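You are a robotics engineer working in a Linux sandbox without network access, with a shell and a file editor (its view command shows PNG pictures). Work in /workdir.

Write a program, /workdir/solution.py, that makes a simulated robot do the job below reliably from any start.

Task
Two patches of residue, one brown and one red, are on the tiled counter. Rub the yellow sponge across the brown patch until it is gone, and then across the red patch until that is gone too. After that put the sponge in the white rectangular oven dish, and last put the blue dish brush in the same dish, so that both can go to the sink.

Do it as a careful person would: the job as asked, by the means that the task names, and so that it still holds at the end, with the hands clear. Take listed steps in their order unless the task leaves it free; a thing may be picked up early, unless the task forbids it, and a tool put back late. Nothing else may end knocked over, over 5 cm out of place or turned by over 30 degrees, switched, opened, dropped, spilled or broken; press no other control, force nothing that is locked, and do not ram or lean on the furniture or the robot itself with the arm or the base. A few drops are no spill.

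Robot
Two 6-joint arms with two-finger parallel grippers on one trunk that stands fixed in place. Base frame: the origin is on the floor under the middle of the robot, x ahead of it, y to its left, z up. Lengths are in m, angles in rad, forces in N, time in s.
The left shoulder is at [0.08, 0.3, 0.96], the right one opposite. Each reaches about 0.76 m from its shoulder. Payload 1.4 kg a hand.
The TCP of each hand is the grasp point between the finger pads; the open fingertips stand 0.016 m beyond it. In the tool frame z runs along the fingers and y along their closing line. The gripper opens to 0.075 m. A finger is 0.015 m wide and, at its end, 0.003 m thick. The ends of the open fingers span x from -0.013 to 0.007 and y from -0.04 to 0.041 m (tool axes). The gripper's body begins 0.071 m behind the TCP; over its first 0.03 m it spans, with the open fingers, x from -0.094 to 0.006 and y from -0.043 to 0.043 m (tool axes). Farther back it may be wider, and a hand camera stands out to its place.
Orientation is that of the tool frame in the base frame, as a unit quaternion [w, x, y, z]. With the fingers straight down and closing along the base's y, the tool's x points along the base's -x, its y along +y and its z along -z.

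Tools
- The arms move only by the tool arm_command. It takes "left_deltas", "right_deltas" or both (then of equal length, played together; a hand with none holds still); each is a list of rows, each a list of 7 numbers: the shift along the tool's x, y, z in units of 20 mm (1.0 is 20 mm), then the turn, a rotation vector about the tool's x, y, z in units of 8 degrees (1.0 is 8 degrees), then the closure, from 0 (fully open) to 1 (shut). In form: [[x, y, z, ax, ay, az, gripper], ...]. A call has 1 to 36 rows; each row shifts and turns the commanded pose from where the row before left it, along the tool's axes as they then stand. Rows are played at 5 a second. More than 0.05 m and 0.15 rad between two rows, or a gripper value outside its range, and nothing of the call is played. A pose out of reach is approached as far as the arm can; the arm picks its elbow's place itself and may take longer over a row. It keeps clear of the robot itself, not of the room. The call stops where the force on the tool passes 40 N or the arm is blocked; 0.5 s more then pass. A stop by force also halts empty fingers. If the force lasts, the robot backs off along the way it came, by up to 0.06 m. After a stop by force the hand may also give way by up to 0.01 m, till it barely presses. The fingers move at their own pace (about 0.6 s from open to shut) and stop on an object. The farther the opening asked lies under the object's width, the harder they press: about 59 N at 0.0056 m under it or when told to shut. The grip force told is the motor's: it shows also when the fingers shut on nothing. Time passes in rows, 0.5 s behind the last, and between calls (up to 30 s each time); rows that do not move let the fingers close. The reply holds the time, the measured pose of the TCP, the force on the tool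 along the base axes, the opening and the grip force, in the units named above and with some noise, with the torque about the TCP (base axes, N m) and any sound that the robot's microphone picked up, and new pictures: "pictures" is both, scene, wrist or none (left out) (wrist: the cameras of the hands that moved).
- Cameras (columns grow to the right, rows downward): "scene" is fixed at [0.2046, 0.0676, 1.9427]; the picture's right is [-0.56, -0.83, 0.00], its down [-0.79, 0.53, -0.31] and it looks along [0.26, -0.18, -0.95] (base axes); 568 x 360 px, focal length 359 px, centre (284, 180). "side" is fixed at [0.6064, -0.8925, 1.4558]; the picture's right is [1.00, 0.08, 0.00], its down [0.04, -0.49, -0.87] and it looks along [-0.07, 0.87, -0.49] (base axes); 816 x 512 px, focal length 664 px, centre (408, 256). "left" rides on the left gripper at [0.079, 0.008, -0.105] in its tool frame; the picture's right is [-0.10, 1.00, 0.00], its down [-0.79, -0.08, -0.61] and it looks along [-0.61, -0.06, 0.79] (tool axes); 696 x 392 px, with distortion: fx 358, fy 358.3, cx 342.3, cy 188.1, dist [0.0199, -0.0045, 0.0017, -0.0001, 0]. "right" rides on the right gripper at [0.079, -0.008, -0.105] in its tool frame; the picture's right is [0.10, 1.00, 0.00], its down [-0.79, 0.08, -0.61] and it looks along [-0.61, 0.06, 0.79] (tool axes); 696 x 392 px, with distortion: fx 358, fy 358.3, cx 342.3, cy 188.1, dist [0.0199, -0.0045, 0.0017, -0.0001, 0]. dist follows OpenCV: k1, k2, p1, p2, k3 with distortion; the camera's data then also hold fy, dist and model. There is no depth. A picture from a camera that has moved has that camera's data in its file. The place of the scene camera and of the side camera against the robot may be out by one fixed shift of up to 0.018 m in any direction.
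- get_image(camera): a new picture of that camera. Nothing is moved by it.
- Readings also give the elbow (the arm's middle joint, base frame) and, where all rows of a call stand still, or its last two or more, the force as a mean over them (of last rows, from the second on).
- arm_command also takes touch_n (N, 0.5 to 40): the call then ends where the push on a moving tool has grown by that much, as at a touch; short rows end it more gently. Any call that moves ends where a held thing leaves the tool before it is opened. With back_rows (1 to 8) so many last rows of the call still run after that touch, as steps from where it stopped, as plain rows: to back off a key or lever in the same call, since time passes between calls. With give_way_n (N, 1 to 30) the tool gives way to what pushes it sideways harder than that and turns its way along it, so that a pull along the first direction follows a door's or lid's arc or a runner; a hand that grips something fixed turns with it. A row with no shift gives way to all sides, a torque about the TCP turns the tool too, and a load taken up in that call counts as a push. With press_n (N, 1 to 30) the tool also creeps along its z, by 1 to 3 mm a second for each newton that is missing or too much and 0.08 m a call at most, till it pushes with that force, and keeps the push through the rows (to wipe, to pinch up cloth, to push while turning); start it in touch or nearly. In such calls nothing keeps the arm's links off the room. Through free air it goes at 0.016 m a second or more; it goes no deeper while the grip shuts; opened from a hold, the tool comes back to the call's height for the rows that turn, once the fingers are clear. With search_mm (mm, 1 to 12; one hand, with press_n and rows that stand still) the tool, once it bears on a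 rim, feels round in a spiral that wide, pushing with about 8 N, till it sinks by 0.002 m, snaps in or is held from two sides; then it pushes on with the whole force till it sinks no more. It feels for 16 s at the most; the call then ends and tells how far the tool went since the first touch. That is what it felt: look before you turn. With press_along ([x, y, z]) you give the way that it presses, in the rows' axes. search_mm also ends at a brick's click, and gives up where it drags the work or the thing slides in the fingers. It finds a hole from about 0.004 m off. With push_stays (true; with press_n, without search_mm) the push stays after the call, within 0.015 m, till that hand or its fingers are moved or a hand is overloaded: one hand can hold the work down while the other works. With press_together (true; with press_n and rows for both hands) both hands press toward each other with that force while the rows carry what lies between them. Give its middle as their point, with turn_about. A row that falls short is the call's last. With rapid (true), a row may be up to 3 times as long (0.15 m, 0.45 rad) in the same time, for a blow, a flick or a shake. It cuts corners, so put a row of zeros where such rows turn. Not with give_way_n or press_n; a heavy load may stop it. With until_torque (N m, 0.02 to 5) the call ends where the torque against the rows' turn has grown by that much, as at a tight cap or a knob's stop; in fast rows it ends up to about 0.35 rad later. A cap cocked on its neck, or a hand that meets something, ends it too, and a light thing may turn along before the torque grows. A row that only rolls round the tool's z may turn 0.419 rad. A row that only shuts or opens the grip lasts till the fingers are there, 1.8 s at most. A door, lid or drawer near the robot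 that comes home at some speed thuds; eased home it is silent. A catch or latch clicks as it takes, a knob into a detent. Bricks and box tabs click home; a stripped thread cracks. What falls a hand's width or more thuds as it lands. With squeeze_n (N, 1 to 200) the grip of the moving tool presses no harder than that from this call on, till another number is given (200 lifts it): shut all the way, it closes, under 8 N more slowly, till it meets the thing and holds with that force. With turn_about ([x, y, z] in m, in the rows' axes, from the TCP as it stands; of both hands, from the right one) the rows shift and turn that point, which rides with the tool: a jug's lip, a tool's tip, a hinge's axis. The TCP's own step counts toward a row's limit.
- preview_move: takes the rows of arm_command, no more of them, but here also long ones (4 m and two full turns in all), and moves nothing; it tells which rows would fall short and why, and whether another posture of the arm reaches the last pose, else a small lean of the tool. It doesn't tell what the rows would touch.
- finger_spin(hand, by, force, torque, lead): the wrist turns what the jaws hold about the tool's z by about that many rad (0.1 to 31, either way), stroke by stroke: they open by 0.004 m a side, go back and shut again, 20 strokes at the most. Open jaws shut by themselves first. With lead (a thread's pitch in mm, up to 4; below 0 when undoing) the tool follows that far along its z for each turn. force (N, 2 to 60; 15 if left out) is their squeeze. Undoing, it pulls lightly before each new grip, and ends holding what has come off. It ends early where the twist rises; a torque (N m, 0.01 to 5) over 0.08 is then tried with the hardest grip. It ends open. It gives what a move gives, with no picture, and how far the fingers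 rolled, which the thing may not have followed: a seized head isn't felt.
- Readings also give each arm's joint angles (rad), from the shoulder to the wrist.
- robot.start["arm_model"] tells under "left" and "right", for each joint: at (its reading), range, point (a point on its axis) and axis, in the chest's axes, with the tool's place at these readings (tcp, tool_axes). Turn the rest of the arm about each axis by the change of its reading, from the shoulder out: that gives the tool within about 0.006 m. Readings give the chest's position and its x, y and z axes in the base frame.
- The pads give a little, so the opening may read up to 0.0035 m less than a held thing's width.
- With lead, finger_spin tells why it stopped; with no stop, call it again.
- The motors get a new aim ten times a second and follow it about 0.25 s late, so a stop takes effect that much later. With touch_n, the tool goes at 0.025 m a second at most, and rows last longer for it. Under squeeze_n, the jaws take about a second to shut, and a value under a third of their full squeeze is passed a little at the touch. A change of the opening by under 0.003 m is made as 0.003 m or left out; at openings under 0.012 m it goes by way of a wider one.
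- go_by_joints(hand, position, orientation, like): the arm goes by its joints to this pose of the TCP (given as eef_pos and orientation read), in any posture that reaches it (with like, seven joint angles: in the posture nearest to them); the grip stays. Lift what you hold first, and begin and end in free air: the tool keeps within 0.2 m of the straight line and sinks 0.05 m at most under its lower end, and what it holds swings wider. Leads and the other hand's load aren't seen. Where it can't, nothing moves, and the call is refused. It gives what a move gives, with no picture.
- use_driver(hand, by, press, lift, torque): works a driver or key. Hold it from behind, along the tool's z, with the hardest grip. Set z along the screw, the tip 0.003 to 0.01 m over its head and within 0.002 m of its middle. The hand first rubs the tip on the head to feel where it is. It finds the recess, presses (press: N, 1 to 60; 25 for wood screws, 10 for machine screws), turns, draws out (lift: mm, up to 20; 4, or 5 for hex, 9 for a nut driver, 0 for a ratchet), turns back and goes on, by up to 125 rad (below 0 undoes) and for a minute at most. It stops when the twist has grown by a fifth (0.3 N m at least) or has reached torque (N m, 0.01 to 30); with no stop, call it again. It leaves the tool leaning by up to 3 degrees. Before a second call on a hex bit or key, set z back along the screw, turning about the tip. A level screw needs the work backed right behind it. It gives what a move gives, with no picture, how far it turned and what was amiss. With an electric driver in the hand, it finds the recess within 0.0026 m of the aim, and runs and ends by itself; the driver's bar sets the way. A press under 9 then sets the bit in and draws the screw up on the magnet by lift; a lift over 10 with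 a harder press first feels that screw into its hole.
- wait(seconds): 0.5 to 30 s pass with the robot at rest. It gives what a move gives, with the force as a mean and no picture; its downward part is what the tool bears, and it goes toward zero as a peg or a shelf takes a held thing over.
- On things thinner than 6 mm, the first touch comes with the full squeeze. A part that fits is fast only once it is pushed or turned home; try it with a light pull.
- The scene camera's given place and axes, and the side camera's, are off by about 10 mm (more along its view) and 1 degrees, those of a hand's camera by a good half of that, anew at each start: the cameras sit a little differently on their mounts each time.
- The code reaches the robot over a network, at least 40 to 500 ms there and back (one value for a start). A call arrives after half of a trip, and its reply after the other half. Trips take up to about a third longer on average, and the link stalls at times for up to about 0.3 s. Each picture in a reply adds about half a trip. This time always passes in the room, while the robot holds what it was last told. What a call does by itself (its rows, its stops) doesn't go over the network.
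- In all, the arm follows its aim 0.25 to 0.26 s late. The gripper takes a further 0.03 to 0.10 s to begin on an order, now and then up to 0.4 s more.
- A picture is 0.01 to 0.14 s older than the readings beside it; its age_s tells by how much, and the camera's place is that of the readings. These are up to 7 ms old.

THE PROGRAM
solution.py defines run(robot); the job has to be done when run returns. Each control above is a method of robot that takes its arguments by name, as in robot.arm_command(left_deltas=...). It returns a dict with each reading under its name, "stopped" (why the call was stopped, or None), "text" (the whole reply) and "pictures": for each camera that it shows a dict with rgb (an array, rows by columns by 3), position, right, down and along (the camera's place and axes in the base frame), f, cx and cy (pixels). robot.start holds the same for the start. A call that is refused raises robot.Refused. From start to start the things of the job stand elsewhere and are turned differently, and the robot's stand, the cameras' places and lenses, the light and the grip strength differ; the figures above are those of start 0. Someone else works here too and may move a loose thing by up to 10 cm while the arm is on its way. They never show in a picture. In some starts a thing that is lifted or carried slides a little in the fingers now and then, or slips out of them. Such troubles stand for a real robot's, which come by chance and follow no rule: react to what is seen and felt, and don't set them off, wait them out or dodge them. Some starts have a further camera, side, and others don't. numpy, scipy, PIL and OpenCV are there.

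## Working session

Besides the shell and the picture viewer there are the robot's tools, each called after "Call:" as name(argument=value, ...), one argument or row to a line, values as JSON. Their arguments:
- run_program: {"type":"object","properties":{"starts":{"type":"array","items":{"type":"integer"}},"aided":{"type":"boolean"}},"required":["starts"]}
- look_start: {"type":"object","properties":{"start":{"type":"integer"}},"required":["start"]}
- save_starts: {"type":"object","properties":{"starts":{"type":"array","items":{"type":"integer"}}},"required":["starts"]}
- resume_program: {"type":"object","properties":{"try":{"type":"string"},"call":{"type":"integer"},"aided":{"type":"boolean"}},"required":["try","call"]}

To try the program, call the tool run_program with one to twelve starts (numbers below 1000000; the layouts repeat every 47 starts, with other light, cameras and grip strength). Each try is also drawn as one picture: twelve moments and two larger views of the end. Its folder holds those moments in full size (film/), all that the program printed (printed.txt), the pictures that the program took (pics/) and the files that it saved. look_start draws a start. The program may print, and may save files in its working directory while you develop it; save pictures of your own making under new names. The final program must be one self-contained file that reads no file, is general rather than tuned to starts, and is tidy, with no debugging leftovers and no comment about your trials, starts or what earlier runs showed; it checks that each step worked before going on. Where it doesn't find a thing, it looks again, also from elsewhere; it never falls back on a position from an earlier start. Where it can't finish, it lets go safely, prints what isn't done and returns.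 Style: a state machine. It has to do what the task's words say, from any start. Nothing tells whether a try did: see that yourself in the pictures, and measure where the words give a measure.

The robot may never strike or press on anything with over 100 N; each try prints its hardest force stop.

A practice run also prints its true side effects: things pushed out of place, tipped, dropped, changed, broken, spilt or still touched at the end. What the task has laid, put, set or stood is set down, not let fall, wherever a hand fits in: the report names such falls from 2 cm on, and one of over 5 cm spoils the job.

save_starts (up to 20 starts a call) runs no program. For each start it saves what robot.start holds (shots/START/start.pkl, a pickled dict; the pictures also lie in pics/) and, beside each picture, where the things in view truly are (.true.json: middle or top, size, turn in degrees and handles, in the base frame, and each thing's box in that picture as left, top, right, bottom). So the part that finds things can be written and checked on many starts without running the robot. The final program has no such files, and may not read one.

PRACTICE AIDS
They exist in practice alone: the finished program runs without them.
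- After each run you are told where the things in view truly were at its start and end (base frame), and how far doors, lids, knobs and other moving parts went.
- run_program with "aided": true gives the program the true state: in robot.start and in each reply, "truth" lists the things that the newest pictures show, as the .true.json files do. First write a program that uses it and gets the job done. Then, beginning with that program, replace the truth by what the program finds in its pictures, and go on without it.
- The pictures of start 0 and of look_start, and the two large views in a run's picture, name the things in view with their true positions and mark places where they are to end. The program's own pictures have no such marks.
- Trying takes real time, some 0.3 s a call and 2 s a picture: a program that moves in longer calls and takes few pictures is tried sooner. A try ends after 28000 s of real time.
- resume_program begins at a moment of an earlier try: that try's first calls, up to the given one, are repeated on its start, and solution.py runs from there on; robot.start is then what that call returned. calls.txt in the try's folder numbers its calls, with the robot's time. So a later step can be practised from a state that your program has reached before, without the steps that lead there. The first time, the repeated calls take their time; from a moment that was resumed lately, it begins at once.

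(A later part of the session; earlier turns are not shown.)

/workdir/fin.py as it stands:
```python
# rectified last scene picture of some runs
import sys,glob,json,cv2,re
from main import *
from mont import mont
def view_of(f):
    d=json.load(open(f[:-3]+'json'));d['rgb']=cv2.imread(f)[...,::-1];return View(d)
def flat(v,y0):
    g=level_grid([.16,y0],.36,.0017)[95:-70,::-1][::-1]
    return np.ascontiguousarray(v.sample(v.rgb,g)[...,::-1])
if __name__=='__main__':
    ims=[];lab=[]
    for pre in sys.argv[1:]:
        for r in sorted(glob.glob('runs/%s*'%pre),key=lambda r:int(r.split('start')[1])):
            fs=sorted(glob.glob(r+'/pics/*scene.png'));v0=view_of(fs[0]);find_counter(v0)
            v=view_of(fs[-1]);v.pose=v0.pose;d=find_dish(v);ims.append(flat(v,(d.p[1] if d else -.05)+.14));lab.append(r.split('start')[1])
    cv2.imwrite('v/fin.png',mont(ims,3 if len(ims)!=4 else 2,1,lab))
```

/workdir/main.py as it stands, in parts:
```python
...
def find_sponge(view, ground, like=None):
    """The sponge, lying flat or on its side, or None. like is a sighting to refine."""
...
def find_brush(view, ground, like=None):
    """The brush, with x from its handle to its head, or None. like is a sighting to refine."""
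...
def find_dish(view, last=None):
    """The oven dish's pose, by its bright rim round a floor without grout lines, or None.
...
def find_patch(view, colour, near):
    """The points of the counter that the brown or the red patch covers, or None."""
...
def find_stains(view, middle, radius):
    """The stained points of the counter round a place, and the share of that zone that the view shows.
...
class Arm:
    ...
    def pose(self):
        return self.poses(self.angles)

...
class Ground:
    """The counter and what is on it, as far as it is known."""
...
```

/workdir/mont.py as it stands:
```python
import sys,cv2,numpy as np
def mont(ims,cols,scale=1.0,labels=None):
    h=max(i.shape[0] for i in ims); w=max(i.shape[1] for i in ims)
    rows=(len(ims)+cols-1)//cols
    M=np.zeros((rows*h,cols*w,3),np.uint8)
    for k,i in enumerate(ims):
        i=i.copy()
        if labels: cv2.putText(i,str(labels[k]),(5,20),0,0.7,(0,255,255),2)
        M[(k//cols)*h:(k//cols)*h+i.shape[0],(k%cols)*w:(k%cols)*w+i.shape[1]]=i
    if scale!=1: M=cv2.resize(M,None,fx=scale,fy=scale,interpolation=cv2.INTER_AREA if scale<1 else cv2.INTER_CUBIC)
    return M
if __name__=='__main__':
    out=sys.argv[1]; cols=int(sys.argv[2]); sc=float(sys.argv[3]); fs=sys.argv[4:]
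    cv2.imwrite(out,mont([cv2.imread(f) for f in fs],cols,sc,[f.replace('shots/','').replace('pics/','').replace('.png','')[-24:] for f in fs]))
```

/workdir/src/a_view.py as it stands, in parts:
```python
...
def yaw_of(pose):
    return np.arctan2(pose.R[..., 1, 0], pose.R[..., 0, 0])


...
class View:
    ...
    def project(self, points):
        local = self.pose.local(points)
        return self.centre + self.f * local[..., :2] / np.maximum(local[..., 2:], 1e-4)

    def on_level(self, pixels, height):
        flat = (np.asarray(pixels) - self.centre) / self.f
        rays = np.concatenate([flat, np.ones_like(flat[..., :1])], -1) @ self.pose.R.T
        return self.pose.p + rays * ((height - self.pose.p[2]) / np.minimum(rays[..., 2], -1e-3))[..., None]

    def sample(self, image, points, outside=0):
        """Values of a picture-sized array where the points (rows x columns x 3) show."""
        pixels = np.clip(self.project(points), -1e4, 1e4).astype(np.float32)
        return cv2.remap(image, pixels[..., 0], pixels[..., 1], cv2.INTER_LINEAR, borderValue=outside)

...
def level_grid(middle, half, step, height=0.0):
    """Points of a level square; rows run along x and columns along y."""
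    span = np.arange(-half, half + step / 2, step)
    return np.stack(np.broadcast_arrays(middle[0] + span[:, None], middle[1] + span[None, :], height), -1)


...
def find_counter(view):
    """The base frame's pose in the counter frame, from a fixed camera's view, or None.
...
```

View /workdir/v/fin.png

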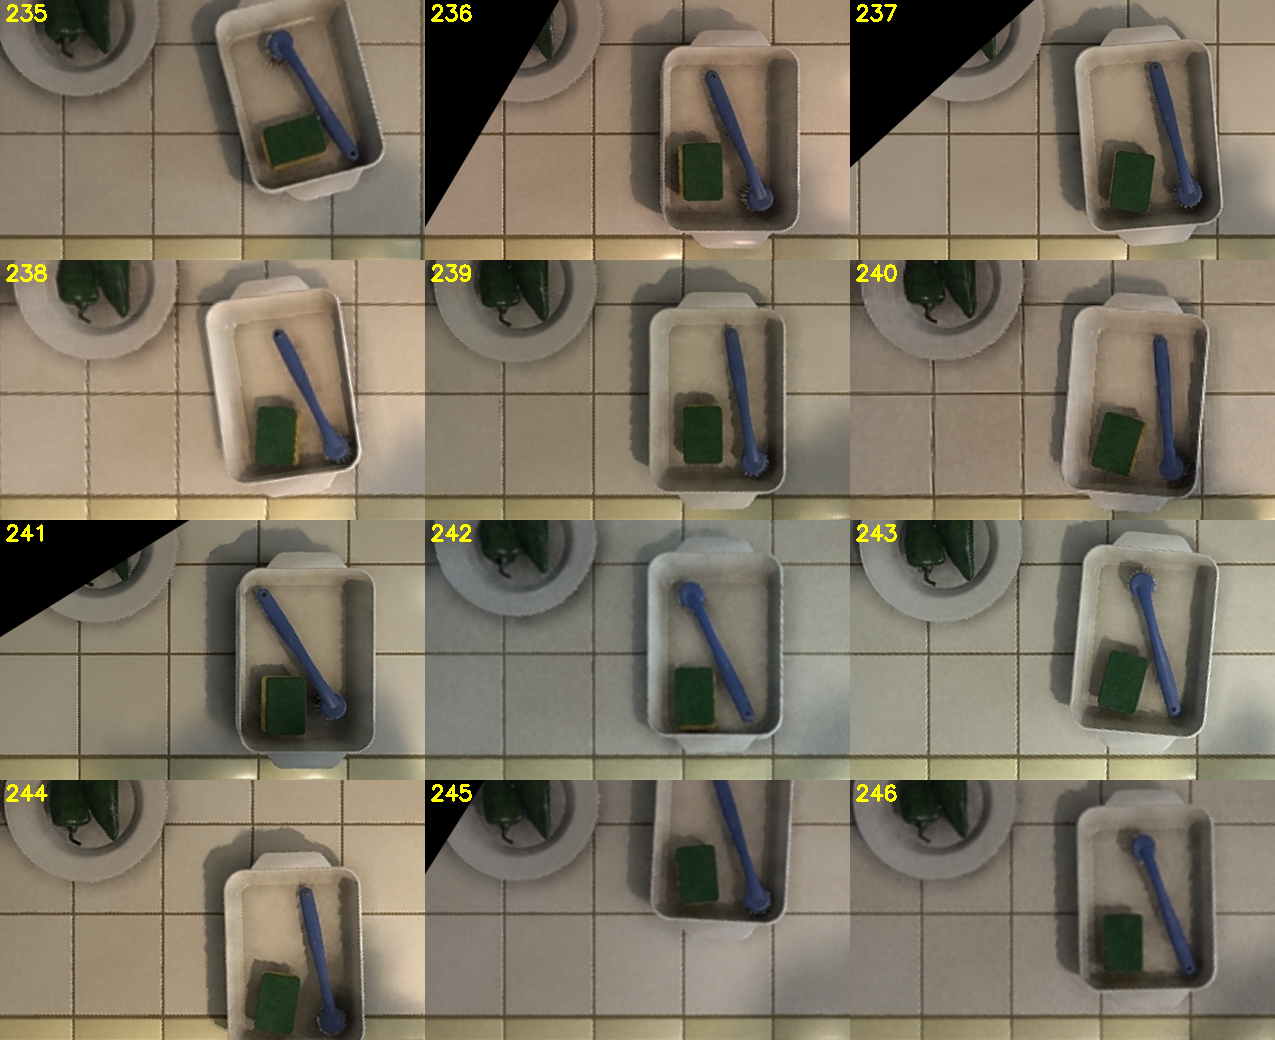

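Call:
run_program(
  starts=[247,248,249,250,251,252,253,254,255,256,257,258],
  aided=false,
)

```text
start 247: the program ran to its end; ended at 181 s after 82 calls; force stops 0; side effects: none; picture: runs/022_start247/film.png
truly, at the start (base frame, m): sponge middle [0.589, 0.115, 0.928]; oven dish middle [0.596, -0.091, 0.942], turned 179.0 degrees; dish brush middle [0.541, -0.303, 0.932], turned -14.0 degrees; top drawer middle [0.628, -0.335, 0.78], slid to 0.0 (shut 0.0, open 0.475); second drawer middle [0.628, -0.335, 0.636], slid to 0.0 (shut 0.0, open 0.475); right pan cupboard door middle [0.429, 0.135, 0.51], turned to 0.0 degrees (shut 0.0, open 108.0)
truly, at the end (base frame, m): sponge middle [0.541, -0.054, 0.934]; oven dish middle [0.596, -0.091, 0.942], turned 179.0 degrees; dish brush middle [0.595, -0.131, 0.938], turned 13.0 degrees; left front burner knob middle [0.414, -0.645, 0.832], turned to 128.0 degrees (shut 0.0, open 170.0); top drawer middle [0.628, -0.335, 0.78], slid to 0.0 (shut 0.0, open 0.475); left rear burner knob middle [0.414, -0.755, 0.832], turned to 128.0 degrees (shut 0.0, open 170.0)
truly, parts that move: top drawer slides from 0 (shut) to 475 (open) mm: 0 at the start, 0 to 0 on the way, 0 at the end; second drawer slides from 0 (shut) to 475 (open) mm: 0 at the start, 0 to 0 on the way, 0 at the end; right pan cupboard door turns from 0 (shut) to 108 (open) degrees: 0 at the start, 0 to 0 on the way, 0 at the end; dial turns from 0 (shut) to 355 (open) degrees: 0 at the start, 0 to 0 on the way, 0 at the end; left front burner knob turns from 0 (shut) to 170 (open) degrees: 128 at the start, 128 to 128 on the way, 128 at the end; left rear burner knob turns from 0 (shut) to 170 (open) degrees: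 128 at the start, 128 to 128 on the way, 128 at the end
Done: both patches are gone, and the sponge and the brush are in the dish.

start 248: the program ran to its end; ended at 197 s after 92 calls; force stops 0; side effects: none; picture: runs/022_start248/film.png
truly, at the start (base frame, m): sponge middle [0.604, 0.12, 0.928]; oven dish middle [0.537, -0.1, 0.942], turned 177.0 degrees; dish brush middle [0.498, -0.348, 0.932], turned -148.0 degrees; top drawer middle [0.628, -0.335, 0.78], slid to 0.0 (shut 0.0, open 0.475); left front burner knob middle [0.414, -0.645, 0.832], turned to 128.0 degrees (shut 0.0, open 170.0); second drawer middle [0.628, -0.335, 0.636], slid to 0.0 (shut 0.0, open 0.475); glass pot lid middle [0.53, 0.65, 0.949], turned -90.0 degrees; right pan cupboard door middle [0.429, 0.135, 0.51], turned to 0.0 degrees (shut 0.0, open 108.0)
truly, at the end (base frame, m): sponge middle [0.463, -0.071, 0.934]; oven dish middle [0.537, -0.1, 0.942], turned 177.0 degrees; dish brush middle [0.53, -0.117, 0.938], turned -163.0 degrees; left front burner knob middle [0.414, -0.645, 0.832], turned to 128.0 degrees (shut 0.0, open 170.0); glass pot lid middle [0.53, 0.65, 0.949], turned -90.0 degrees; top drawer middle [0.628, -0.335, 0.78], slid to 0.0 (shut 0.0, open 0.475); left rear burner knob middle [0.414, -0.755, 0.832], turned to 128.0 degrees (shut 0.0, open 170.0)
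truly, parts that move: top drawer slides from 0 (shut) to 475 (open) mm: 0 at the start, 0 to 0 on the way, 0 at the end; left front burner knob turns from 0 (shut) to 170 (open) degrees: 128 at the start, 128 to 128 on the way, 128 at the end; second drawer slides from 0 (shut) to 475 (open) mm: 0 at the start, 0 to 0 on the way, 0 at the end; right pan cupboard door turns from 0 (shut) to 108 (open) degrees: 0 at the start, 0 to 0 on the way, 0 at the end; left rear burner knob turns from 0 (shut) to 170 (open) degrees: 128 at the start, 128 to 128 on the way, 128 at the end
Done: both patches are gone, and the sponge and the brush are in the dish.

start 249: the program ran to its end; ended at 147 s after 63 calls; force stops 0; side effects: none; picture: runs/022_start249/film.png
truly, at the start (base frame, m): sponge middle [0.474, -0.431, 0.928]; oven dish middle [0.381, -0.581, 0.942], turned -40.0 degrees; dish brush middle [0.113, -0.696, 0.932], turned 41.0 degrees; top drawer middle [0.207, -0.752, 0.78], slid to 0.0 (shut 0.0, open 0.475)
truly, at the end (base frame, m): sponge middle [0.341, -0.512, 0.934]; oven dish middle [0.381, -0.581, 0.942], turned -40.0 degrees; dish brush middle [0.372, -0.589, 0.938], turned 165.0 degrees; left front burner knob middle [-0.163, -0.82, 0.832], turned to 128.0 degrees (shut 0.0, open 170.0); top drawer middle [0.207, -0.752, 0.78], slid to 0.0 (shut 0.0, open 0.475)
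truly, parts that move: top drawer slides from 0 (shut) to 475 (open) mm: 0 at the start, 0 to 0 on the way, 0 at the end; second drawer slides from 0 (shut) to 475 (open) mm: 0 at the start, 0 to 0 on the way, 0 at the end; left front burner knob turns from 0 (shut) to 170 (open) degrees: 128 at the start, 128 to 128 on the way, 128 at the end; right pan cupboard door turns from 0 (shut) to 108 (open) degrees: 0 at the start, 0 to 0 on the way, 0 at the end; left rear burner knob turns from 0 (shut) to 170 (open) degrees: 128 at the start, 128 to 128 on the way, 128 at the end; third drawer slides from 0 (shut) to 475 (open) mm: 0 at the start, 0 to 0 on the way, 0 at the end
Done: both patches are gone, and the sponge and the brush are in the dish.

start 250: the program ran to its end; ended at 252 s after 113 calls; force stops 0; side effects: none; picture: runs/022_start250/film.png
truly, at the start (base frame, m): sponge middle [0.584, 0.089, 0.928]; oven dish middle [0.652, -0.156, 0.942], turned -176.0 degrees; dish brush middle [0.57, -0.439, 0.932], turned 67.0 degrees; top drawer middle [0.628, -0.385, 0.78], slid to 0.0 (shut 0.0, open 0.475); glass pot lid middle [0.53, 0.6, 0.949], turned -90.0 degrees; second drawer middle [0.628, -0.385, 0.636], slid to 0.0 (shut 0.0, open 0.475); right pan cupboard door middle [0.429, 0.085, 0.51], turned to 0.0 degrees (shut 0.0, open 108.0)
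truly, at the end (base frame, m): sponge middle [0.575, -0.137, 0.934]; oven dish middle [0.652, -0.156, 0.942], turned -176.0 degrees; dish brush middle [0.639, -0.184, 0.938], turned 33.0 degrees; glass pot lid middle [0.53, 0.6, 0.949], turned -90.0 degrees; left front burner knob middle [0.414, -0.695, 0.832], turned to 128.0 degrees (shut 0.0, open 170.0); top drawer middle [0.628, -0.385, 0.78], slid to 0.0 (shut 0.0, open 0.475)
truly, parts that move: top drawer slides from 0 (shut) to 475 (open) mm: 0 at the start, 0 to 0 on the way, 0 at the end; second drawer slides from 0 (shut) to 475 (open) mm: 0 at the start, 0 to 0 on the way, 0 at the end; right pan cupboard door turns from 0 (shut) to 108 (open) degrees: 0 at the start, 0 to 0 on the way, 0 at the end; dial turns from 0 (shut) to 355 (open) degrees: 0 at the start, 0 to 0 on the way, 0 at the end; left front burner knob turns from 0 (shut) to 170 (open) degrees: 128 at the start, 128 to 128 on the way, 128 at the end
Done: both patches are gone, and the sponge and the brush are in the dish.

start 251: the program ran to its end; ended at 195 s after 83 calls; force stops 0; side effects: none; picture: runs/022_start251/film.png
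truly, at the start (base frame, m): sponge middle [0.634, 0.123, 0.928]; oven dish middle [0.628, -0.116, 0.942], turned 180.0 degrees; dish brush middle [0.63, -0.334, 0.932], turned -149.0 degrees; left front burner knob middle [0.464, -0.645, 0.832], turned to 128.0 degrees (shut 0.0, open 170.0); top drawer middle [0.678, -0.335, 0.78], slid to 0.0 (shut 0.0, open 0.475); right pan cupboard door middle [0.479, 0.135, 0.51], turned to 0.0 degrees (shut 0.0, open 108.0); glass pot lid middle [0.58, 0.65, 0.949], turned -90.0 degrees; second drawer middle [0.678, -0.335, 0.636], slid to 0.0 (shut 0.0, open 0.475)
truly, at the end (base frame, m): sponge middle [0.557, -0.086, 0.934]; oven dish middle [0.628, -0.116, 0.942], turned 179.0 degrees; dish brush middle [0.623, -0.152, 0.938], turned -165.0 degrees; left front burner knob middle [0.464, -0.645, 0.832], turned to 128.0 degrees (shut 0.0, open 170.0); glass pot lid middle [0.58, 0.65, 0.949], turned -90.0 degrees
truly, parts that move: left front burner knob turns from 0 (shut) to 170 (open) degrees: 128 at the start, 128 to 128 on the way, 128 at the end; top drawer slides from 0 (shut) to 475 (open) mm: 0 at the start, 0 to 0 on the way, 0 at the end; right pan cupboard door turns from 0 (shut) to 108 (open) degrees: 0 at the start, 0 to 0 on the way, 0 at the end; second drawer slides from 0 (shut) to 475 (open) mm: 0 at the start, 0 to 0 on the way, 0 at the end; kitchen scale tare button slides from 0 (shut) to 2 (open) mm: -0 at the start, -0 to -0 on the way, -0 at the end; left rear burner knob turns from 0 (shut) to 170 (open) degrees: 128 at the start, 128 to 128 on the way, 128 at the end
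Done: both patches are gone, and the sponge and the brush are in the dish.

start 252: the program ran to its end; ended at 189 s after 93 calls; force stops 0; side effects: none; picture: runs/022_start252/film.png
truly, at the start (base frame, m): sponge middle [0.665, 0.15, 0.928]; oven dish middle [0.703, -0.057, 0.942], turned 171.0 degrees; dish brush middle [0.551, -0.317, 0.932], turned 165.0 degrees; left front burner knob middle [0.464, -0.595, 0.832], turned to 128.0 degrees (shut 0.0, open 170.0); top drawer middle [0.678, -0.285, 0.78], slid to 0.0 (shut 0.0, open 0.475); right pan cupboard door middle [0.479, 0.185, 0.51], turned to 0.0 degrees (shut 0.0, open 108.0); left rear burner knob middle [0.464, -0.705, 0.832], turned to 128.0 degrees (shut 0.0, open 170.0); second drawer middle [0.678, -0.285, 0.636], slid to 0.0 (shut 0.0, open 0.475)
truly, at the end (base frame, m): sponge middle [0.635, -0.019, 0.934]; oven dish middle [0.703, -0.057, 0.942], turned 171.0 degrees; dish brush middle [0.678, -0.073, 0.938], turned -159.0 degrees; left front burner knob middle [0.464, -0.595, 0.832], turned to 128.0 degrees (shut 0.0, open 170.0); left rear burner knob middle [0.464, -0.705, 0.832], turned to 128.0 degrees (shut 0.0, open 170.0)
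truly, parts that move: left front burner knob turns from 0 (shut) to 170 (open) degrees: 128 at the start, 128 to 128 on the way, 128 at the end; top drawer slides from 0 (shut) to 475 (open) mm: 0 at the start, 0 to 0 on the way, 0 at the end; right pan cupboard door turns from 0 (shut) to 108 (open) degrees: 0 at the start, 0 to 0 on the way, 0 at the end; left rear burner knob turns from 0 (shut) to 170 (open) degrees: 128 at the start, 128 to 128 on the way, 128 at the end; second drawer slides from 0 (shut) to 475 (open) mm: 0 at the start, 0 to 0 on the way, 0 at the end; kitchen scale tare button slides from 0 (shut) to 2 (open) mm: -0 at the start, -0 to -0 on the way, -0 at the end; dial turns from 0 (shut) to 355 (open) degrees: 0 at the start, 0 to 0 on the way, 0 at the end
Done: both patches are gone, and the sponge and the brush are in the dish.

start 253: the program ran to its end; ended at 209 s after 89 calls; force stops 0; side effects: none; picture: runs/022_start253/film.png
truly, at the start (base frame, m): sponge middle [0.552, 0.075, 0.928]; oven dish middle [0.55, -0.12, 0.942], turned 0.0 degrees; dish brush middle [0.61, -0.339, 0.932], turned 153.0 degrees; left front burner knob middle [0.364, -0.645, 0.832], turned to 128.0 degrees (shut 0.0, open 170.0); left rear burner knob middle [0.364, -0.755, 0.832], turned to 128.0 degrees (shut 0.0, open 170.0); glass pot lid middle [0.48, 0.65, 0.949], turned -90.0 degrees; top drawer middle [0.578, -0.335, 0.78], slid to 0.0 (shut 0.0, open 0.475)
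truly, at the end (base frame, m): sponge middle [0.476, -0.096, 0.934]; oven dish middle [0.55, -0.12, 0.942], turned 0.0 degrees; dish brush middle [0.544, -0.166, 0.938], turned -171.0 degrees; left front burner knob middle [0.364, -0.645, 0.832], turned to 128.0 degrees (shut 0.0, open 170.0); glass pot lid middle [0.48, 0.65, 0.949], turned -90.0 degrees; left rear burner knob middle [0.364, -0.755, 0.832], turned to 128.0 degrees (shut 0.0, open 170.0); top drawer middle [0.578, -0.335, 0.78], slid to 0.0 (shut 0.0, open 0.475)
truly, parts that move: left front burner knob turns from 0 (shut) to 170 (open) degrees: 128 at the start, 128 to 128 on the way, 128 at the end; left rear burner knob turns from 0 (shut) to 170 (open) degrees: 128 at the start, 128 to 128 on the way, 128 at the end; top drawer slides from 0 (shut) to 475 (open) mm: 0 at the start, 0 to 0 on the way, 0 at the end; second drawer slides from 0 (shut) to 475 (open) mm: 0 at the start, 0 to 0 on the way, 0 at the end; kitchen scale tare button slides from 0 (shut) to 2 (open) mm: -0 at the start, -0 to -0 on the way, -0 at the end; right pan cupboard door turns from 0 (shut) to 108 (open) degrees: 0 at the start, 0 to 0 on the way, 0 at the end; dial turns from 0 (shut) to 355 (open) degrees: 0 at the start, 0 to 0 on the way, 0 at the end; third drawer slides from 0 (shut) to 475 (open) mm: 0 at the start, 0 to 0 on the way, 0 at the end
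Done: both patches are gone, and the sponge and the brush are in the dish.

start 254: the program ran to its end; ended at 208 s after 91 calls; force stops 0; side effects: none; picture: runs/022_start254/film.png
truly, at the start (base frame, m): sponge middle [0.59, 0.075, 0.928]; oven dish middle [0.647, -0.158, 0.942], turned -7.0 degrees; dish brush middle [0.499, -0.422, 0.932], turned -47.0 degrees; top drawer middle [0.628, -0.385, 0.78], slid to 0.0 (shut 0.0, open 0.475); glass pot lid middle [0.53, 0.6, 0.949], turned -90.0 degrees; left front burner knob middle [0.414, -0.695, 0.832], turned to 128.0 degrees (shut 0.0, open 170.0); second drawer middle [0.628, -0.385, 0.636], slid to 0.0 (shut 0.0, open 0.475); right pan cupboard door middle [0.429, 0.085, 0.51], turned to 0.0 degrees (shut 0.0, open 108.0)
truly, at the end (base frame, m): sponge middle [0.583, -0.118, 0.934]; oven dish middle [0.647, -0.158, 0.942], turned -7.0 degrees; dish brush middle [0.642, -0.2, 0.938], turned 8.0 degrees; glass pot lid middle [0.53, 0.6, 0.949], turned -90.0 degrees; left front burner knob middle [0.414, -0.695, 0.832], turned to 128.0 degrees (shut 0.0, open 170.0); top drawer middle [0.628, -0.385, 0.78], slid to 0.0 (shut 0.0, open 0.475)
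truly, parts that move: top drawer slides from 0 (shut) to 475 (open) mm: 0 at the start, 0 to 0 on the way, 0 at the end; left front burner knob turns from 0 (shut) to 170 (open) degrees: 128 at the start, 128 to 128 on the way, 128 at the end; second drawer slides from 0 (shut) to 475 (open) mm: 0 at the start, 0 to 0 on the way, 0 at the end; right pan cupboard door turns from 0 (shut) to 108 (open) degrees: 0 at the start, 0 to 0 on the way, 0 at the end; kitchen scale tare button slides from 0 (shut) to 2 (open) mm: -0 at the start, -0 to -0 on the way, -0 at the end; left rear burner knob turns from 0 (shut) to 170 (open) degrees: 128 at the start, 128 to 128 on the way, 128 at the end; dial turns from 0 (shut) to 355 (open) degrees: 0 at the start, 0 to 0 on the way, 0 at the end
TAKE: the brush doesn't show where it lay
Done: both patches are gone, and the sponge and the brush are in the dish.

start 255: the program ran to its end; ended at 189 s after 83 calls; force stops 0; side effects: none; picture: runs/022_start255/film.png
truly, at the start (base frame, m): sponge middle [0.59, 0.097, 0.928]; oven dish middle [0.6, -0.12, 0.942], turned 0.0 degrees; dish brush middle [0.555, -0.39, 0.932], turned -71.0 degrees; top drawer middle [0.628, -0.335, 0.78], slid to 0.0 (shut 0.0, open 0.475); left front burner knob middle [0.414, -0.645, 0.832], turned to 128.0 degrees (shut 0.0, open 170.0); second drawer middle [0.628, -0.335, 0.636], slid to 0.0 (shut 0.0, open 0.475); glass pot lid middle [0.53, 0.65, 0.949], turned -90.0 degrees; right pan cupboard door middle [0.429, 0.135, 0.51], turned to 0.0 degrees (shut 0.0, open 108.0)
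truly, at the end (base frame, m): sponge middle [0.536, -0.097, 0.934]; oven dish middle [0.6, -0.12, 0.942], turned 0.0 degrees; dish brush middle [0.6, -0.153, 0.938], turned 19.0 degrees; left front burner knob middle [0.414, -0.645, 0.832], turned to 128.0 degrees (shut 0.0, open 170.0); glass pot lid middle [0.53, 0.65, 0.949], turned -90.0 degrees; top drawer middle [0.628, -0.335, 0.78], slid to 0.0 (shut 0.0, open 0.475); left rear burner knob middle [0.414, -0.755, 0.832], turned to 128.0 degrees (shut 0.0, open 170.0)
truly, parts that move: top drawer slides from 0 (shut) to 475 (open) mm: 0 at the start, 0 to 0 on the way, 0 at the end; left front burner knob turns from 0 (shut) to 170 (open) degrees: 128 at the start, 128 to 128 on the way, 128 at the end; second drawer slides from 0 (shut) to 475 (open) mm: 0 at the start, 0 to 0 on the way, 0 at the end; right pan cupboard door turns from 0 (shut) to 108 (open) degrees: 0 at the start, 0 to 0 on the way, 0 at the end; kitchen scale tare button slides from 0 (shut) to 2 (open) mm: -0 at the start, -0 to -0 on the way, -0 at the end; third drawer slides from 0 (shut) to 475 (open) mm: 0 at the start, 0 to 0 on the way, 0 at the end; dial turns from 0 (shut) to 355 (open) degrees: 0 at the start, 0 to 0 on the way, 0 at the end; left rear burner knob turns from 0 (shut) to 170 (open) degrees: 128 at the start, 128 to 128 on the way, 128 at the end
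Done: both patches are gone, and the sponge and the brush are in the dish.

start 256: the program ran to its end; ended at 271 s after 120 calls; force stops 0; side effects: none; picture: runs/022_start256/film.png
truly, at the start (base frame, m): sponge middle [0.592, 0.155, 0.928]; oven dish middle [0.696, -0.117, 0.942], turned 7.0 degrees; dish brush middle [0.653, -0.298, 0.932], turned 177.0 degrees; top drawer middle [0.628, -0.285, 0.78], slid to 0.0 (shut 0.0, open 0.475); second drawer middle [0.628, -0.285, 0.636], slid to 0.0 (shut 0.0, open 0.475); right pan cupboard door middle [0.429, 0.185, 0.51], turned to 0.0 degrees (shut 0.0, open 108.0)
truly, at the end (base frame, m): sponge middle [0.621, -0.1, 0.934]; oven dish middle [0.696, -0.117, 0.942], turned 7.0 degrees; dish brush middle [0.684, -0.151, 0.938], turned -158.0 degrees; left front burner knob middle [0.414, -0.595, 0.832], turned to 128.0 degrees (shut 0.0, open 170.0); left rear burner knob middle [0.414, -0.705, 0.832], turned to 128.0 degrees (shut 0.0, open 170.0); glass pot lid middle [0.53, 0.7, 0.949], turned -90.0 degrees; top drawer middle [0.628, -0.285, 0.78], slid to 0.0 (shut 0.0, open 0.475)
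truly, parts that move: top drawer slides from 0 (shut) to 475 (open) mm: 0 at the start, 0 to 0 on the way, 0 at the end; second drawer slides from 0 (shut) to 475 (open) mm: 0 at the start, 0 to 0 on the way, 0 at the end; right pan cupboard door turns from 0 (shut) to 108 (open) degrees: 0 at the start, 0 to 0 on the way, 0 at the end; left rear burner knob turns from 0 (shut) to 170 (open) degrees: 128 at the start, 128 to 128 on the way, 128 at the end; kitchen scale tare button slides from 0 (shut) to 2 (open) mm: -0 at the start, -0 to -0 on the way, -0 at the end; dial turns from 0 (shut) to 355 (open) degrees: 0 at the start, 0 to 0 on the way, 0 at the end; left front burner knob turns from 0 (shut) to 170 (open) degrees: 128 at the start, 128 to 128 on the way, 128 at the end
Done: both patches are gone, and the sponge and the brush are in the dish.

start 257: the program ran to its end; ended at 214 s after 96 calls; force stops 0; side effects: none; picture: runs/022_start257/film.png
truly, at the start (base frame, m): sponge middle [0.637, 0.113, 0.928]; oven dish middle [0.616, -0.112, 0.942], turned -172.0 degrees; dish brush middle [0.536, -0.366, 0.932], turned 146.0 degrees; top drawer middle [0.678, -0.335, 0.78], slid to 0.0 (shut 0.0, open 0.475); right pan cupboard door middle [0.479, 0.135, 0.51], turned to 0.0 degrees (shut 0.0, open 108.0); glass pot lid middle [0.58, 0.65, 0.949], turned -90.0 degrees; second drawer middle [0.678, -0.335, 0.636], slid to 0.0 (shut 0.0, open 0.475)
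truly, at the end (base frame, m): sponge middle [0.549, -0.103, 0.934]; oven dish middle [0.616, -0.112, 0.942], turned -172.0 degrees; dish brush middle [0.622, -0.175, 0.938], turned -177.0 degrees; left front burner knob middle [0.464, -0.645, 0.832], turned to 128.0 degrees (shut 0.0, open 170.0); glass pot lid middle [0.58, 0.65, 0.949], turned -90.0 degrees
truly, parts that move: top drawer slides from 0 (shut) to 475 (open) mm: 0 at the start, 0 to 0 on the way, 0 at the end; right pan cupboard door turns from 0 (shut) to 108 (open) degrees: 0 at the start, 0 to 0 on the way, 0 at the end; second drawer slides from 0 (shut) to 475 (open) mm: 0 at the start, 0 to 0 on the way, 0 at the end; left front burner knob turns from 0 (shut) to 170 (open) degrees: 128 at the start, 128 to 128 on the way, 128 at the end
TAKE: the brush doesn't show where it lay
Done: both patches are gone, and the sponge and the brush are in the dish.

start 258: the program ran to its end; ended at 180 s after 86 calls; force stops 0; side effects: none; picture: runs/022_start258/film.png
truly, at the start (base frame, m): sponge middle [0.579, 0.069, 0.928]; oven dish middle [0.585, -0.137, 0.942], turned -4.0 degrees; dish brush middle [0.634, -0.351, 0.932], turned 176.0 degrees; top drawer middle [0.628, -0.335, 0.78], slid to 0.0 (shut 0.0, open 0.475); left front burner knob middle [0.414, -0.645, 0.832], turned to 128.0 degrees (shut 0.0, open 170.0); second drawer middle [0.628, -0.335, 0.636], slid to 0.0 (shut 0.0, open 0.475); glass pot lid middle [0.53, 0.65, 0.949], turned -90.0 degrees; right pan cupboard door middle [0.429, 0.135, 0.51], turned to 0.0 degrees (shut 0.0, open 108.0)
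truly, at the end (base frame, m): sponge middle [0.514, -0.108, 0.934]; oven dish middle [0.585, -0.137, 0.942], turned -4.0 degrees; dish brush middle [0.578, -0.169, 0.938], turned -169.0 degrees; left front burner knob middle [0.414, -0.645, 0.832], turned to 128.0 degrees (shut 0.0, open 170.0); glass pot lid middle [0.53, 0.65, 0.949], turned -90.0 degrees; top drawer middle [0.628, -0.335, 0.78], slid to 0.0 (shut 0.0, open 0.475); left rear burner knob middle [0.414, -0.755, 0.832], turned to 128.0 degrees (shut 0.0, open 170.0)
truly, parts that move: top drawer slides from 0 (shut) to 475 (open) mm: 0 at the start, 0 to 0 on the way, 0 at the end; left front burner knob turns from 0 (shut) to 170 (open) degrees: 128 at the start, 128 to 128 on the way, 128 at the end; second drawer slides from 0 (shut) to 475 (open) mm: 0 at the start, 0 to 0 on the way, 0 at the end; right pan cupboard door turns from 0 (shut) to 108 (open) degrees: 0 at the start, 0 to 0 on the way, 0 at the end; kitchen scale tare button slides from 0 (shut) to 2 (open) mm: -0 at the start, -0 to -0 on the way, -0 at the end; third drawer slides from 0 (shut) to 475 (open) mm: 0 at the start, 0 to 0 on the way, 0 at the end; left rear burner knob turns from 0 (shut) to 170 (open) degrees: 128 at the start, 128 to 128 on the way, 128 at the end
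Done: both patches are gone, and the sponge and the brush are in the dish.
```

```bash
cd /workdir && python fin.py 022 && cat > t34.py <<'E'
# brush as the scene camera saw it, through a run
import sys,glob
from fin import *
for r in sys.argv[1:]:
    fs=sorted(glob.glob(r+'/pics/*scene.png'));v0=view_of(fs[0]);find_counter(v0);g=Ground();o=[]
    v=view_of(fs[2]);v.pose=v0.pose;g.dish=find_dish(v)
    for f in fs[2:]:
        v=view_of(f);v.pose=v0.pose;t=find_brush(v,g)
        o.append(f[-13:-10]+':'+('-' if t is None else '%.0f,%.0f,%.0f'%(*t.pose.p[:2]*1000,np.degrees(yaw_of(t.pose)))))
    print(r[-3:],' '.join(o))
E
python t34.py runs/021_start239 runs/021_start243 runs/022_start254 runs/022_start257
```

```text
239 028:168,-280,-174 043:168,-280,-174 063:168,-280,-174 065:168,-280,-174 071:168,-280,-174 073:168,-280,-174 075:168,-280,-174 082:168,-280,-174 086:244,-228,-174 089:242,-228,-174 106:- 114:161,-102,-170
243 030:197,-301,-17 045:197,-301,-17 063:197,-301,-17 065:197,-301,-17 071:197,-301,-17 073:197,-301,-17 079:197,-301,-17 081:197,-301,-17 083:197,-301,-17 090:197,-301,-17 094:267,-282,-16 097:267,-282,-16 116:198,-89,14 124:193,-82,15
254 030:65,-311,-47 048:65,-310,-47 050:65,-311,-47 056:65,-310,-48 058:65,-311,-47 064:65,-311,-47 066:65,-311,-47 068:65,-310,-48 075:65,-310,-47 082:- 085:65,-311,-47 102:- 109:209,-92,9
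257 030:56,-307,146 051:56,-307,146 053:56,-307,146 059:56,-307,146 061:56,-307,146 067:56,-307,146 069:56,-307,146 071:56,-307,146 079:56,-307,146 084:122,-267,139 087:121,-267,139 105:- 114:140,-115,-177
```

View /workdir/v/fin.png

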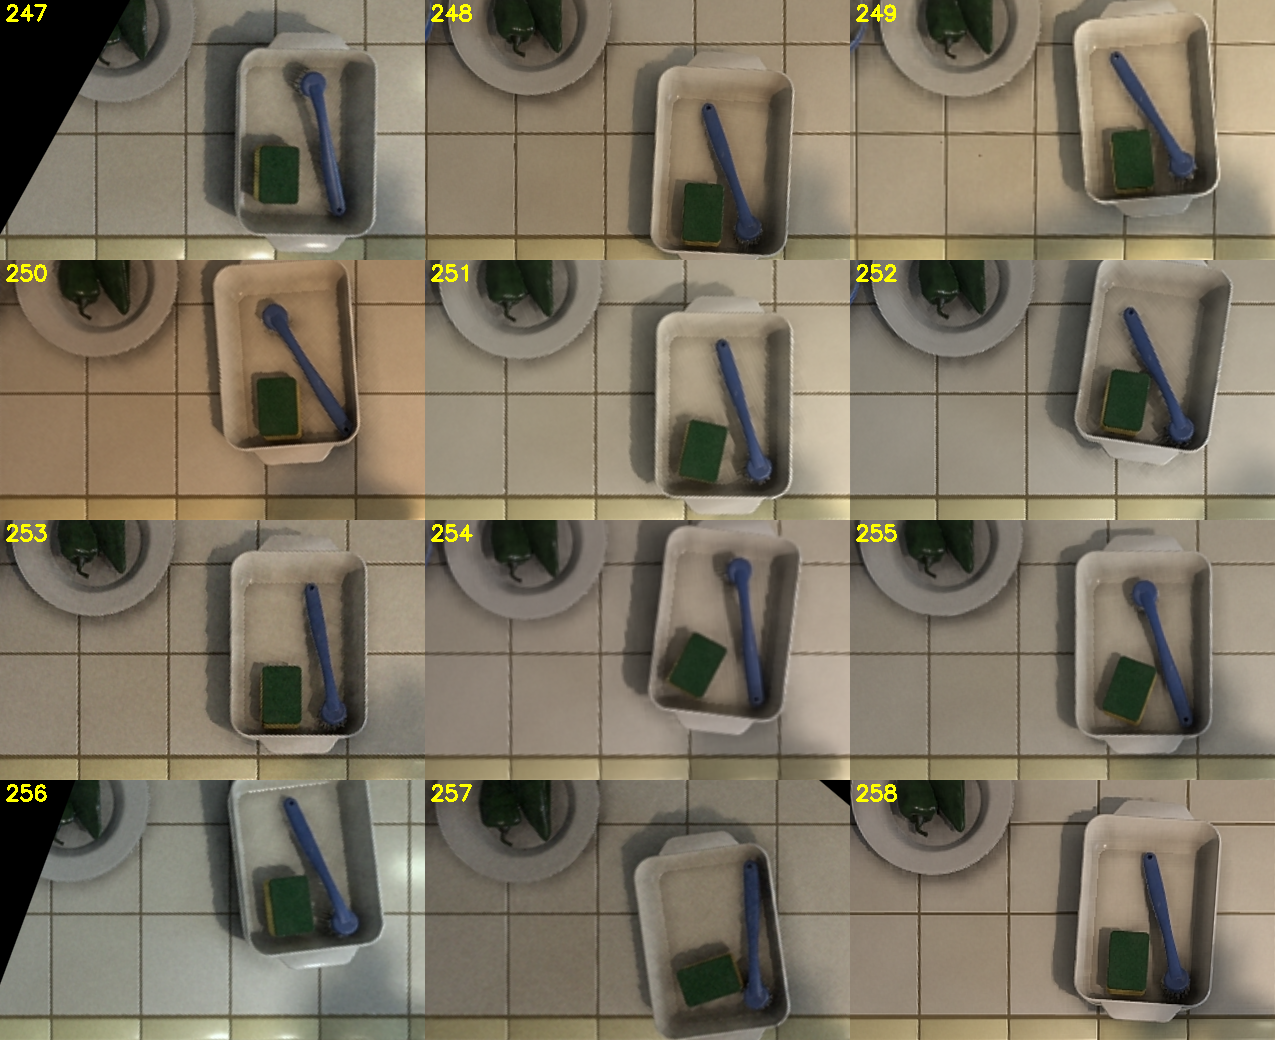

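```bash
cd /workdir && cat > t35.py <<'E'
# zoom on the patches through a run
import sys,glob
from fin import *
r=sys.argv[1];cam=sys.argv[2] if len(sys.argv)>2 else 'scene'
fs=sorted(glob.glob(r+'/pics/*scene.png'));v0=view_of(fs[0]);find_counter(v0);g=Ground()
v=view_of(fs[2]);v.pose=v0.pose;g.dish=find_dish(v);sp=find_sponge(v,g)
P={c:find_patch(v,c,sp.pose.p) for c in('brown','red')};mid=(P['brown'].mean(0)+P['red'].mean(0))/2
ims=[];lab=[]
for f in fs[2:]:
    v=view_of(f);v.pose=v0.pose
    gr=level_grid(mid,.16,.001)[::-1,::-1];im=np.ascontiguousarray(v.sample(v.rgb,gr)[...,::-1])
    o=[]
    for c,p in P.items():
        m=(p.min(0)+p.max(0))/2;rad=min(.09,np.linalg.norm(p-m,axis=1).max()+.025);st,sh=find_stains(v,m,rad);o.append('%s %d r%.0f'%(c,len(st),rad*1000))
        cv2.circle(im,(int(160-(m[1]-mid[1])*1000),int(160-(m[0]-mid[0])*1000)),int(rad*1000),(255,255,0),1)
    print(f[-13:-10],o);ims.append(im);lab.append(f[-13:-10])
cv2.imwrite('v/a.png',mont(ims,4,1,lab))
E
python t35.py runs/022_start249
```

```text
015 ['brown 1005 r67', 'red 512 r51']
034 ['brown 141 r67', 'red 374 r51']
036 ['brown 0 r67', 'red 519 r51']
043 ['brown 25 r67', 'red 87 r51']
045 ['brown 3 r67', 'red 0 r51']
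047 ['brown 0 r67', 'red 0 r51']
055 ['brown 0 r67', 'red 0 r51']
074 ['brown 0 r67', 'red 0 r51']
081 ['brown 0 r67', 'red 0 r51']
```

View /workdir/v/a.png

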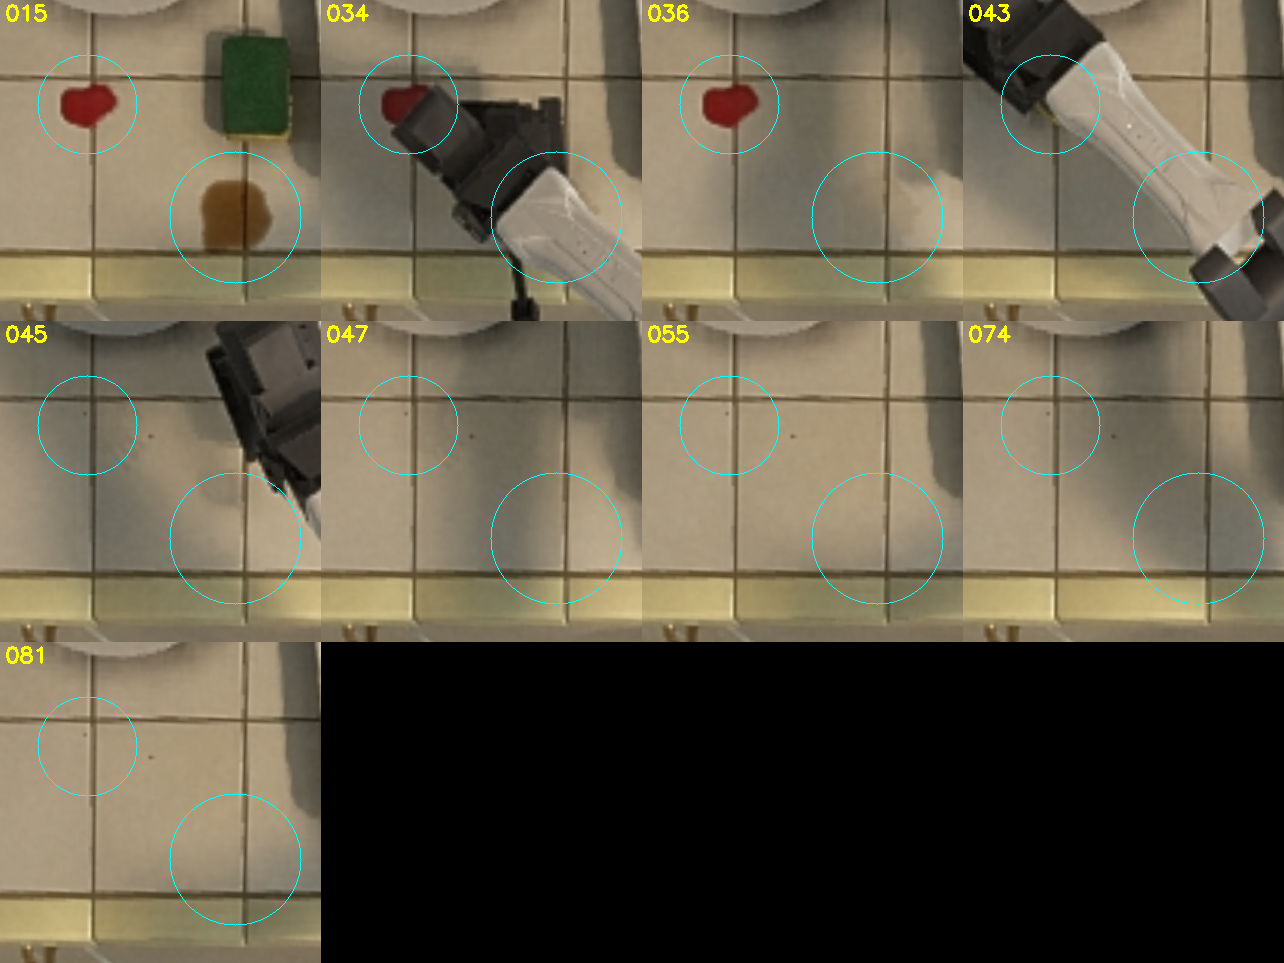

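```bash
cd /workdir && cat > t36.py <<'E'
# contrast-stretched end views of the wiped ground
import sys,glob
from fin import *
ims=[];lab=[]
for pre in sys.argv[1:]:
  for r in sorted(glob.glob('runs/%s*'%pre),key=lambda r:int(r.split('start')[1])):
    fs=sorted(glob.glob(r+'/pics/*scene.png'));v0=view_of(fs[0]);find_counter(v0);g=Ground()
    for f in fs[2:4]+fs[:1]:
        v=view_of(f);v.pose=v0.pose;p=find_patch(v,'red',np.array([.15,v.on_level(v.centre,0.)[1]+.1,0]))
        if p is not None: break
    mid=p.mean(0)+[-.045,-.06,0]
    gr=level_grid(mid,.155,.0015)[::-1,::-1];acc=0
    v=view_of(fs[-1]);v.pose=v0.pose
    im=np.log(v.sample(v.rgb,gr)[...,::-1].astype(np.float32)+5)
    bg=np.dstack([median_filter(im[...,i],15) for i in range(3)])
    ims.append(np.clip(150+(im-bg)*600,0,255).astype(np.uint8));lab.append(r.split('start')[1])
cv2.imwrite('v/a.png',mont(ims,6,1,lab))
E
python t36.py 021 022; python -c "
import cv2;print(cv2.imread('/workdir/runs/022_start249/film.png').shape,cv2.imread('/workdir/runs/022_start249/film/'+sorted(__import__('os').listdir('/workdir/runs/022_start249/film'))[-1]).shape)"
```

```text
(1000, 1280, 3) (400, 640, 3)
```

View /workdir/v/a.png

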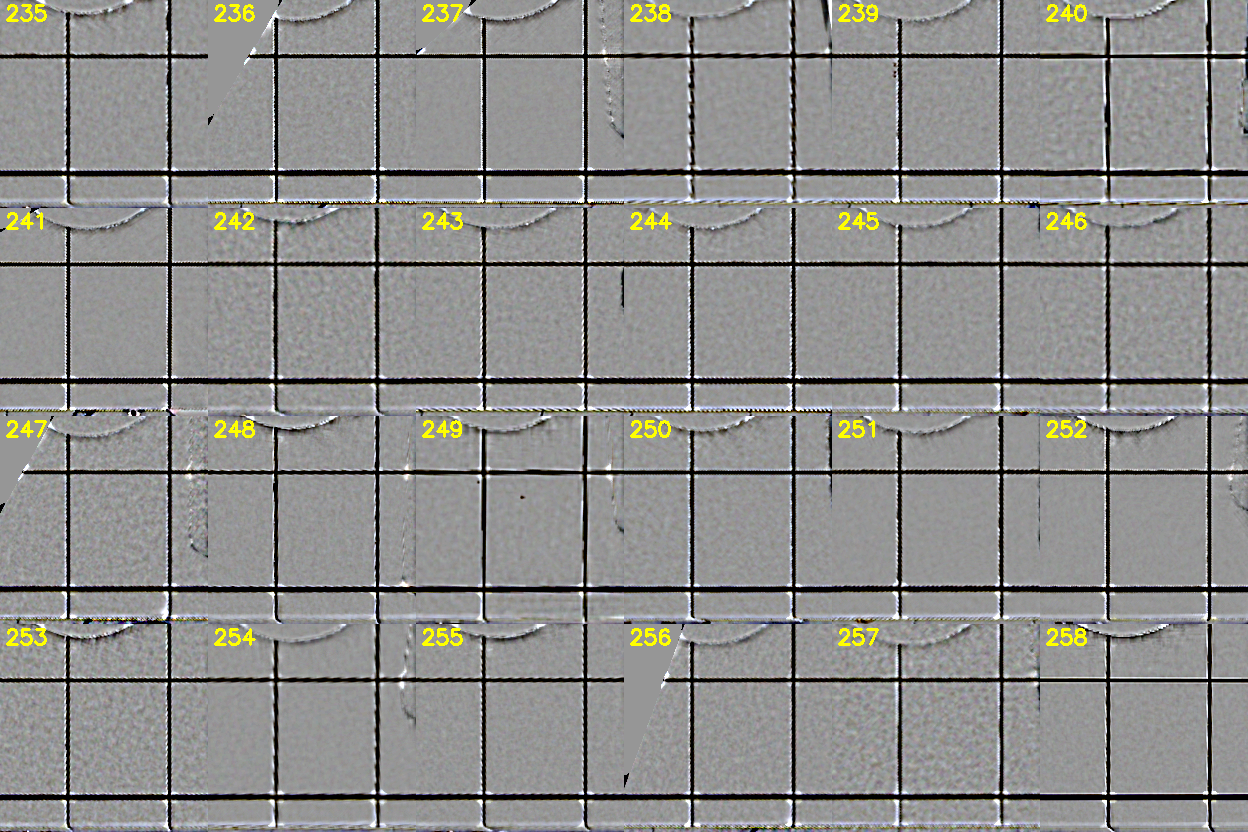

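```bash
cd /workdir && cat > t37.py <<'E'
import sys,glob
from fin import *
ims=[];lab=[]
for r in sys.argv[1:]:
    fs=sorted(glob.glob(r+'/pics/*scene.png'));v0=view_of(fs[0]);find_counter(v0);g=Ground()
    v=view_of(fs[2]);v.pose=v0.pose;p=find_patch(v,'red',np.array([.15,v.on_level(v.centre,0.)[1]+.1,0]));mid=p.mean(0)
    print(r,mid.round(3),len(fs))
    for f in fs[2:3]+fs[5:10]+fs[-1:]:
        v=view_of(f);v.pose=v0.pose;c=v.project(mid[None])[0].astype(int)
        im=cv2.resize(v.rgb[c[1]-15:c[1]+15,c[0]-15:c[0]+15,::-1],None,fx=6,fy=6,interpolation=cv2.INTER_NEAREST)
        ims.append(np.clip(im*(170/np.median(im)),0,255).astype(np.uint8));lab.append(f[-13:-10])
cv2.imwrite('v/a.png',mont(ims,7,1,lab))
E
python t37.py runs/021_start239 runs/022_start249 runs/021_start245; cut -c1-110 runs/021_start239/calls.txt | sed -n 36,62p
```

```text
runs/021_start239 [0.148 0.31  0.   ] 14
runs/022_start249 [0.149 0.158 0.   ] 11
runs/021_start245 [0.148 0.31  0.   ] 14
36 83.7 s get_image
37 85.5 s arm_command
38 85.7 s get_image
39 87.7 s arm_command
40 88.6 s arm_command
41 90.2 s arm_command
42 91.5 s arm_command
43 96.3 s arm_command
44 97.2 s go_by_joints
45 98.7 s arm_command
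46 104.8 s arm_command
47 111.0 s arm_command
48 111.2 s get_image
49 114.7 s arm_command
50 114.9 s get_image
51 117.8 s arm_command
52 119.1 s arm_command
53 123.3 s arm_command
54 127.4 s arm_command
55 127.6 s get_image
56 131.2 s arm_command
57 131.4 s get_image
58 134.3 s arm_command
59 134.5 s get_image
60 136.8 s arm_command
61 138.4 s arm_command
62 139.9 s arm_command
```

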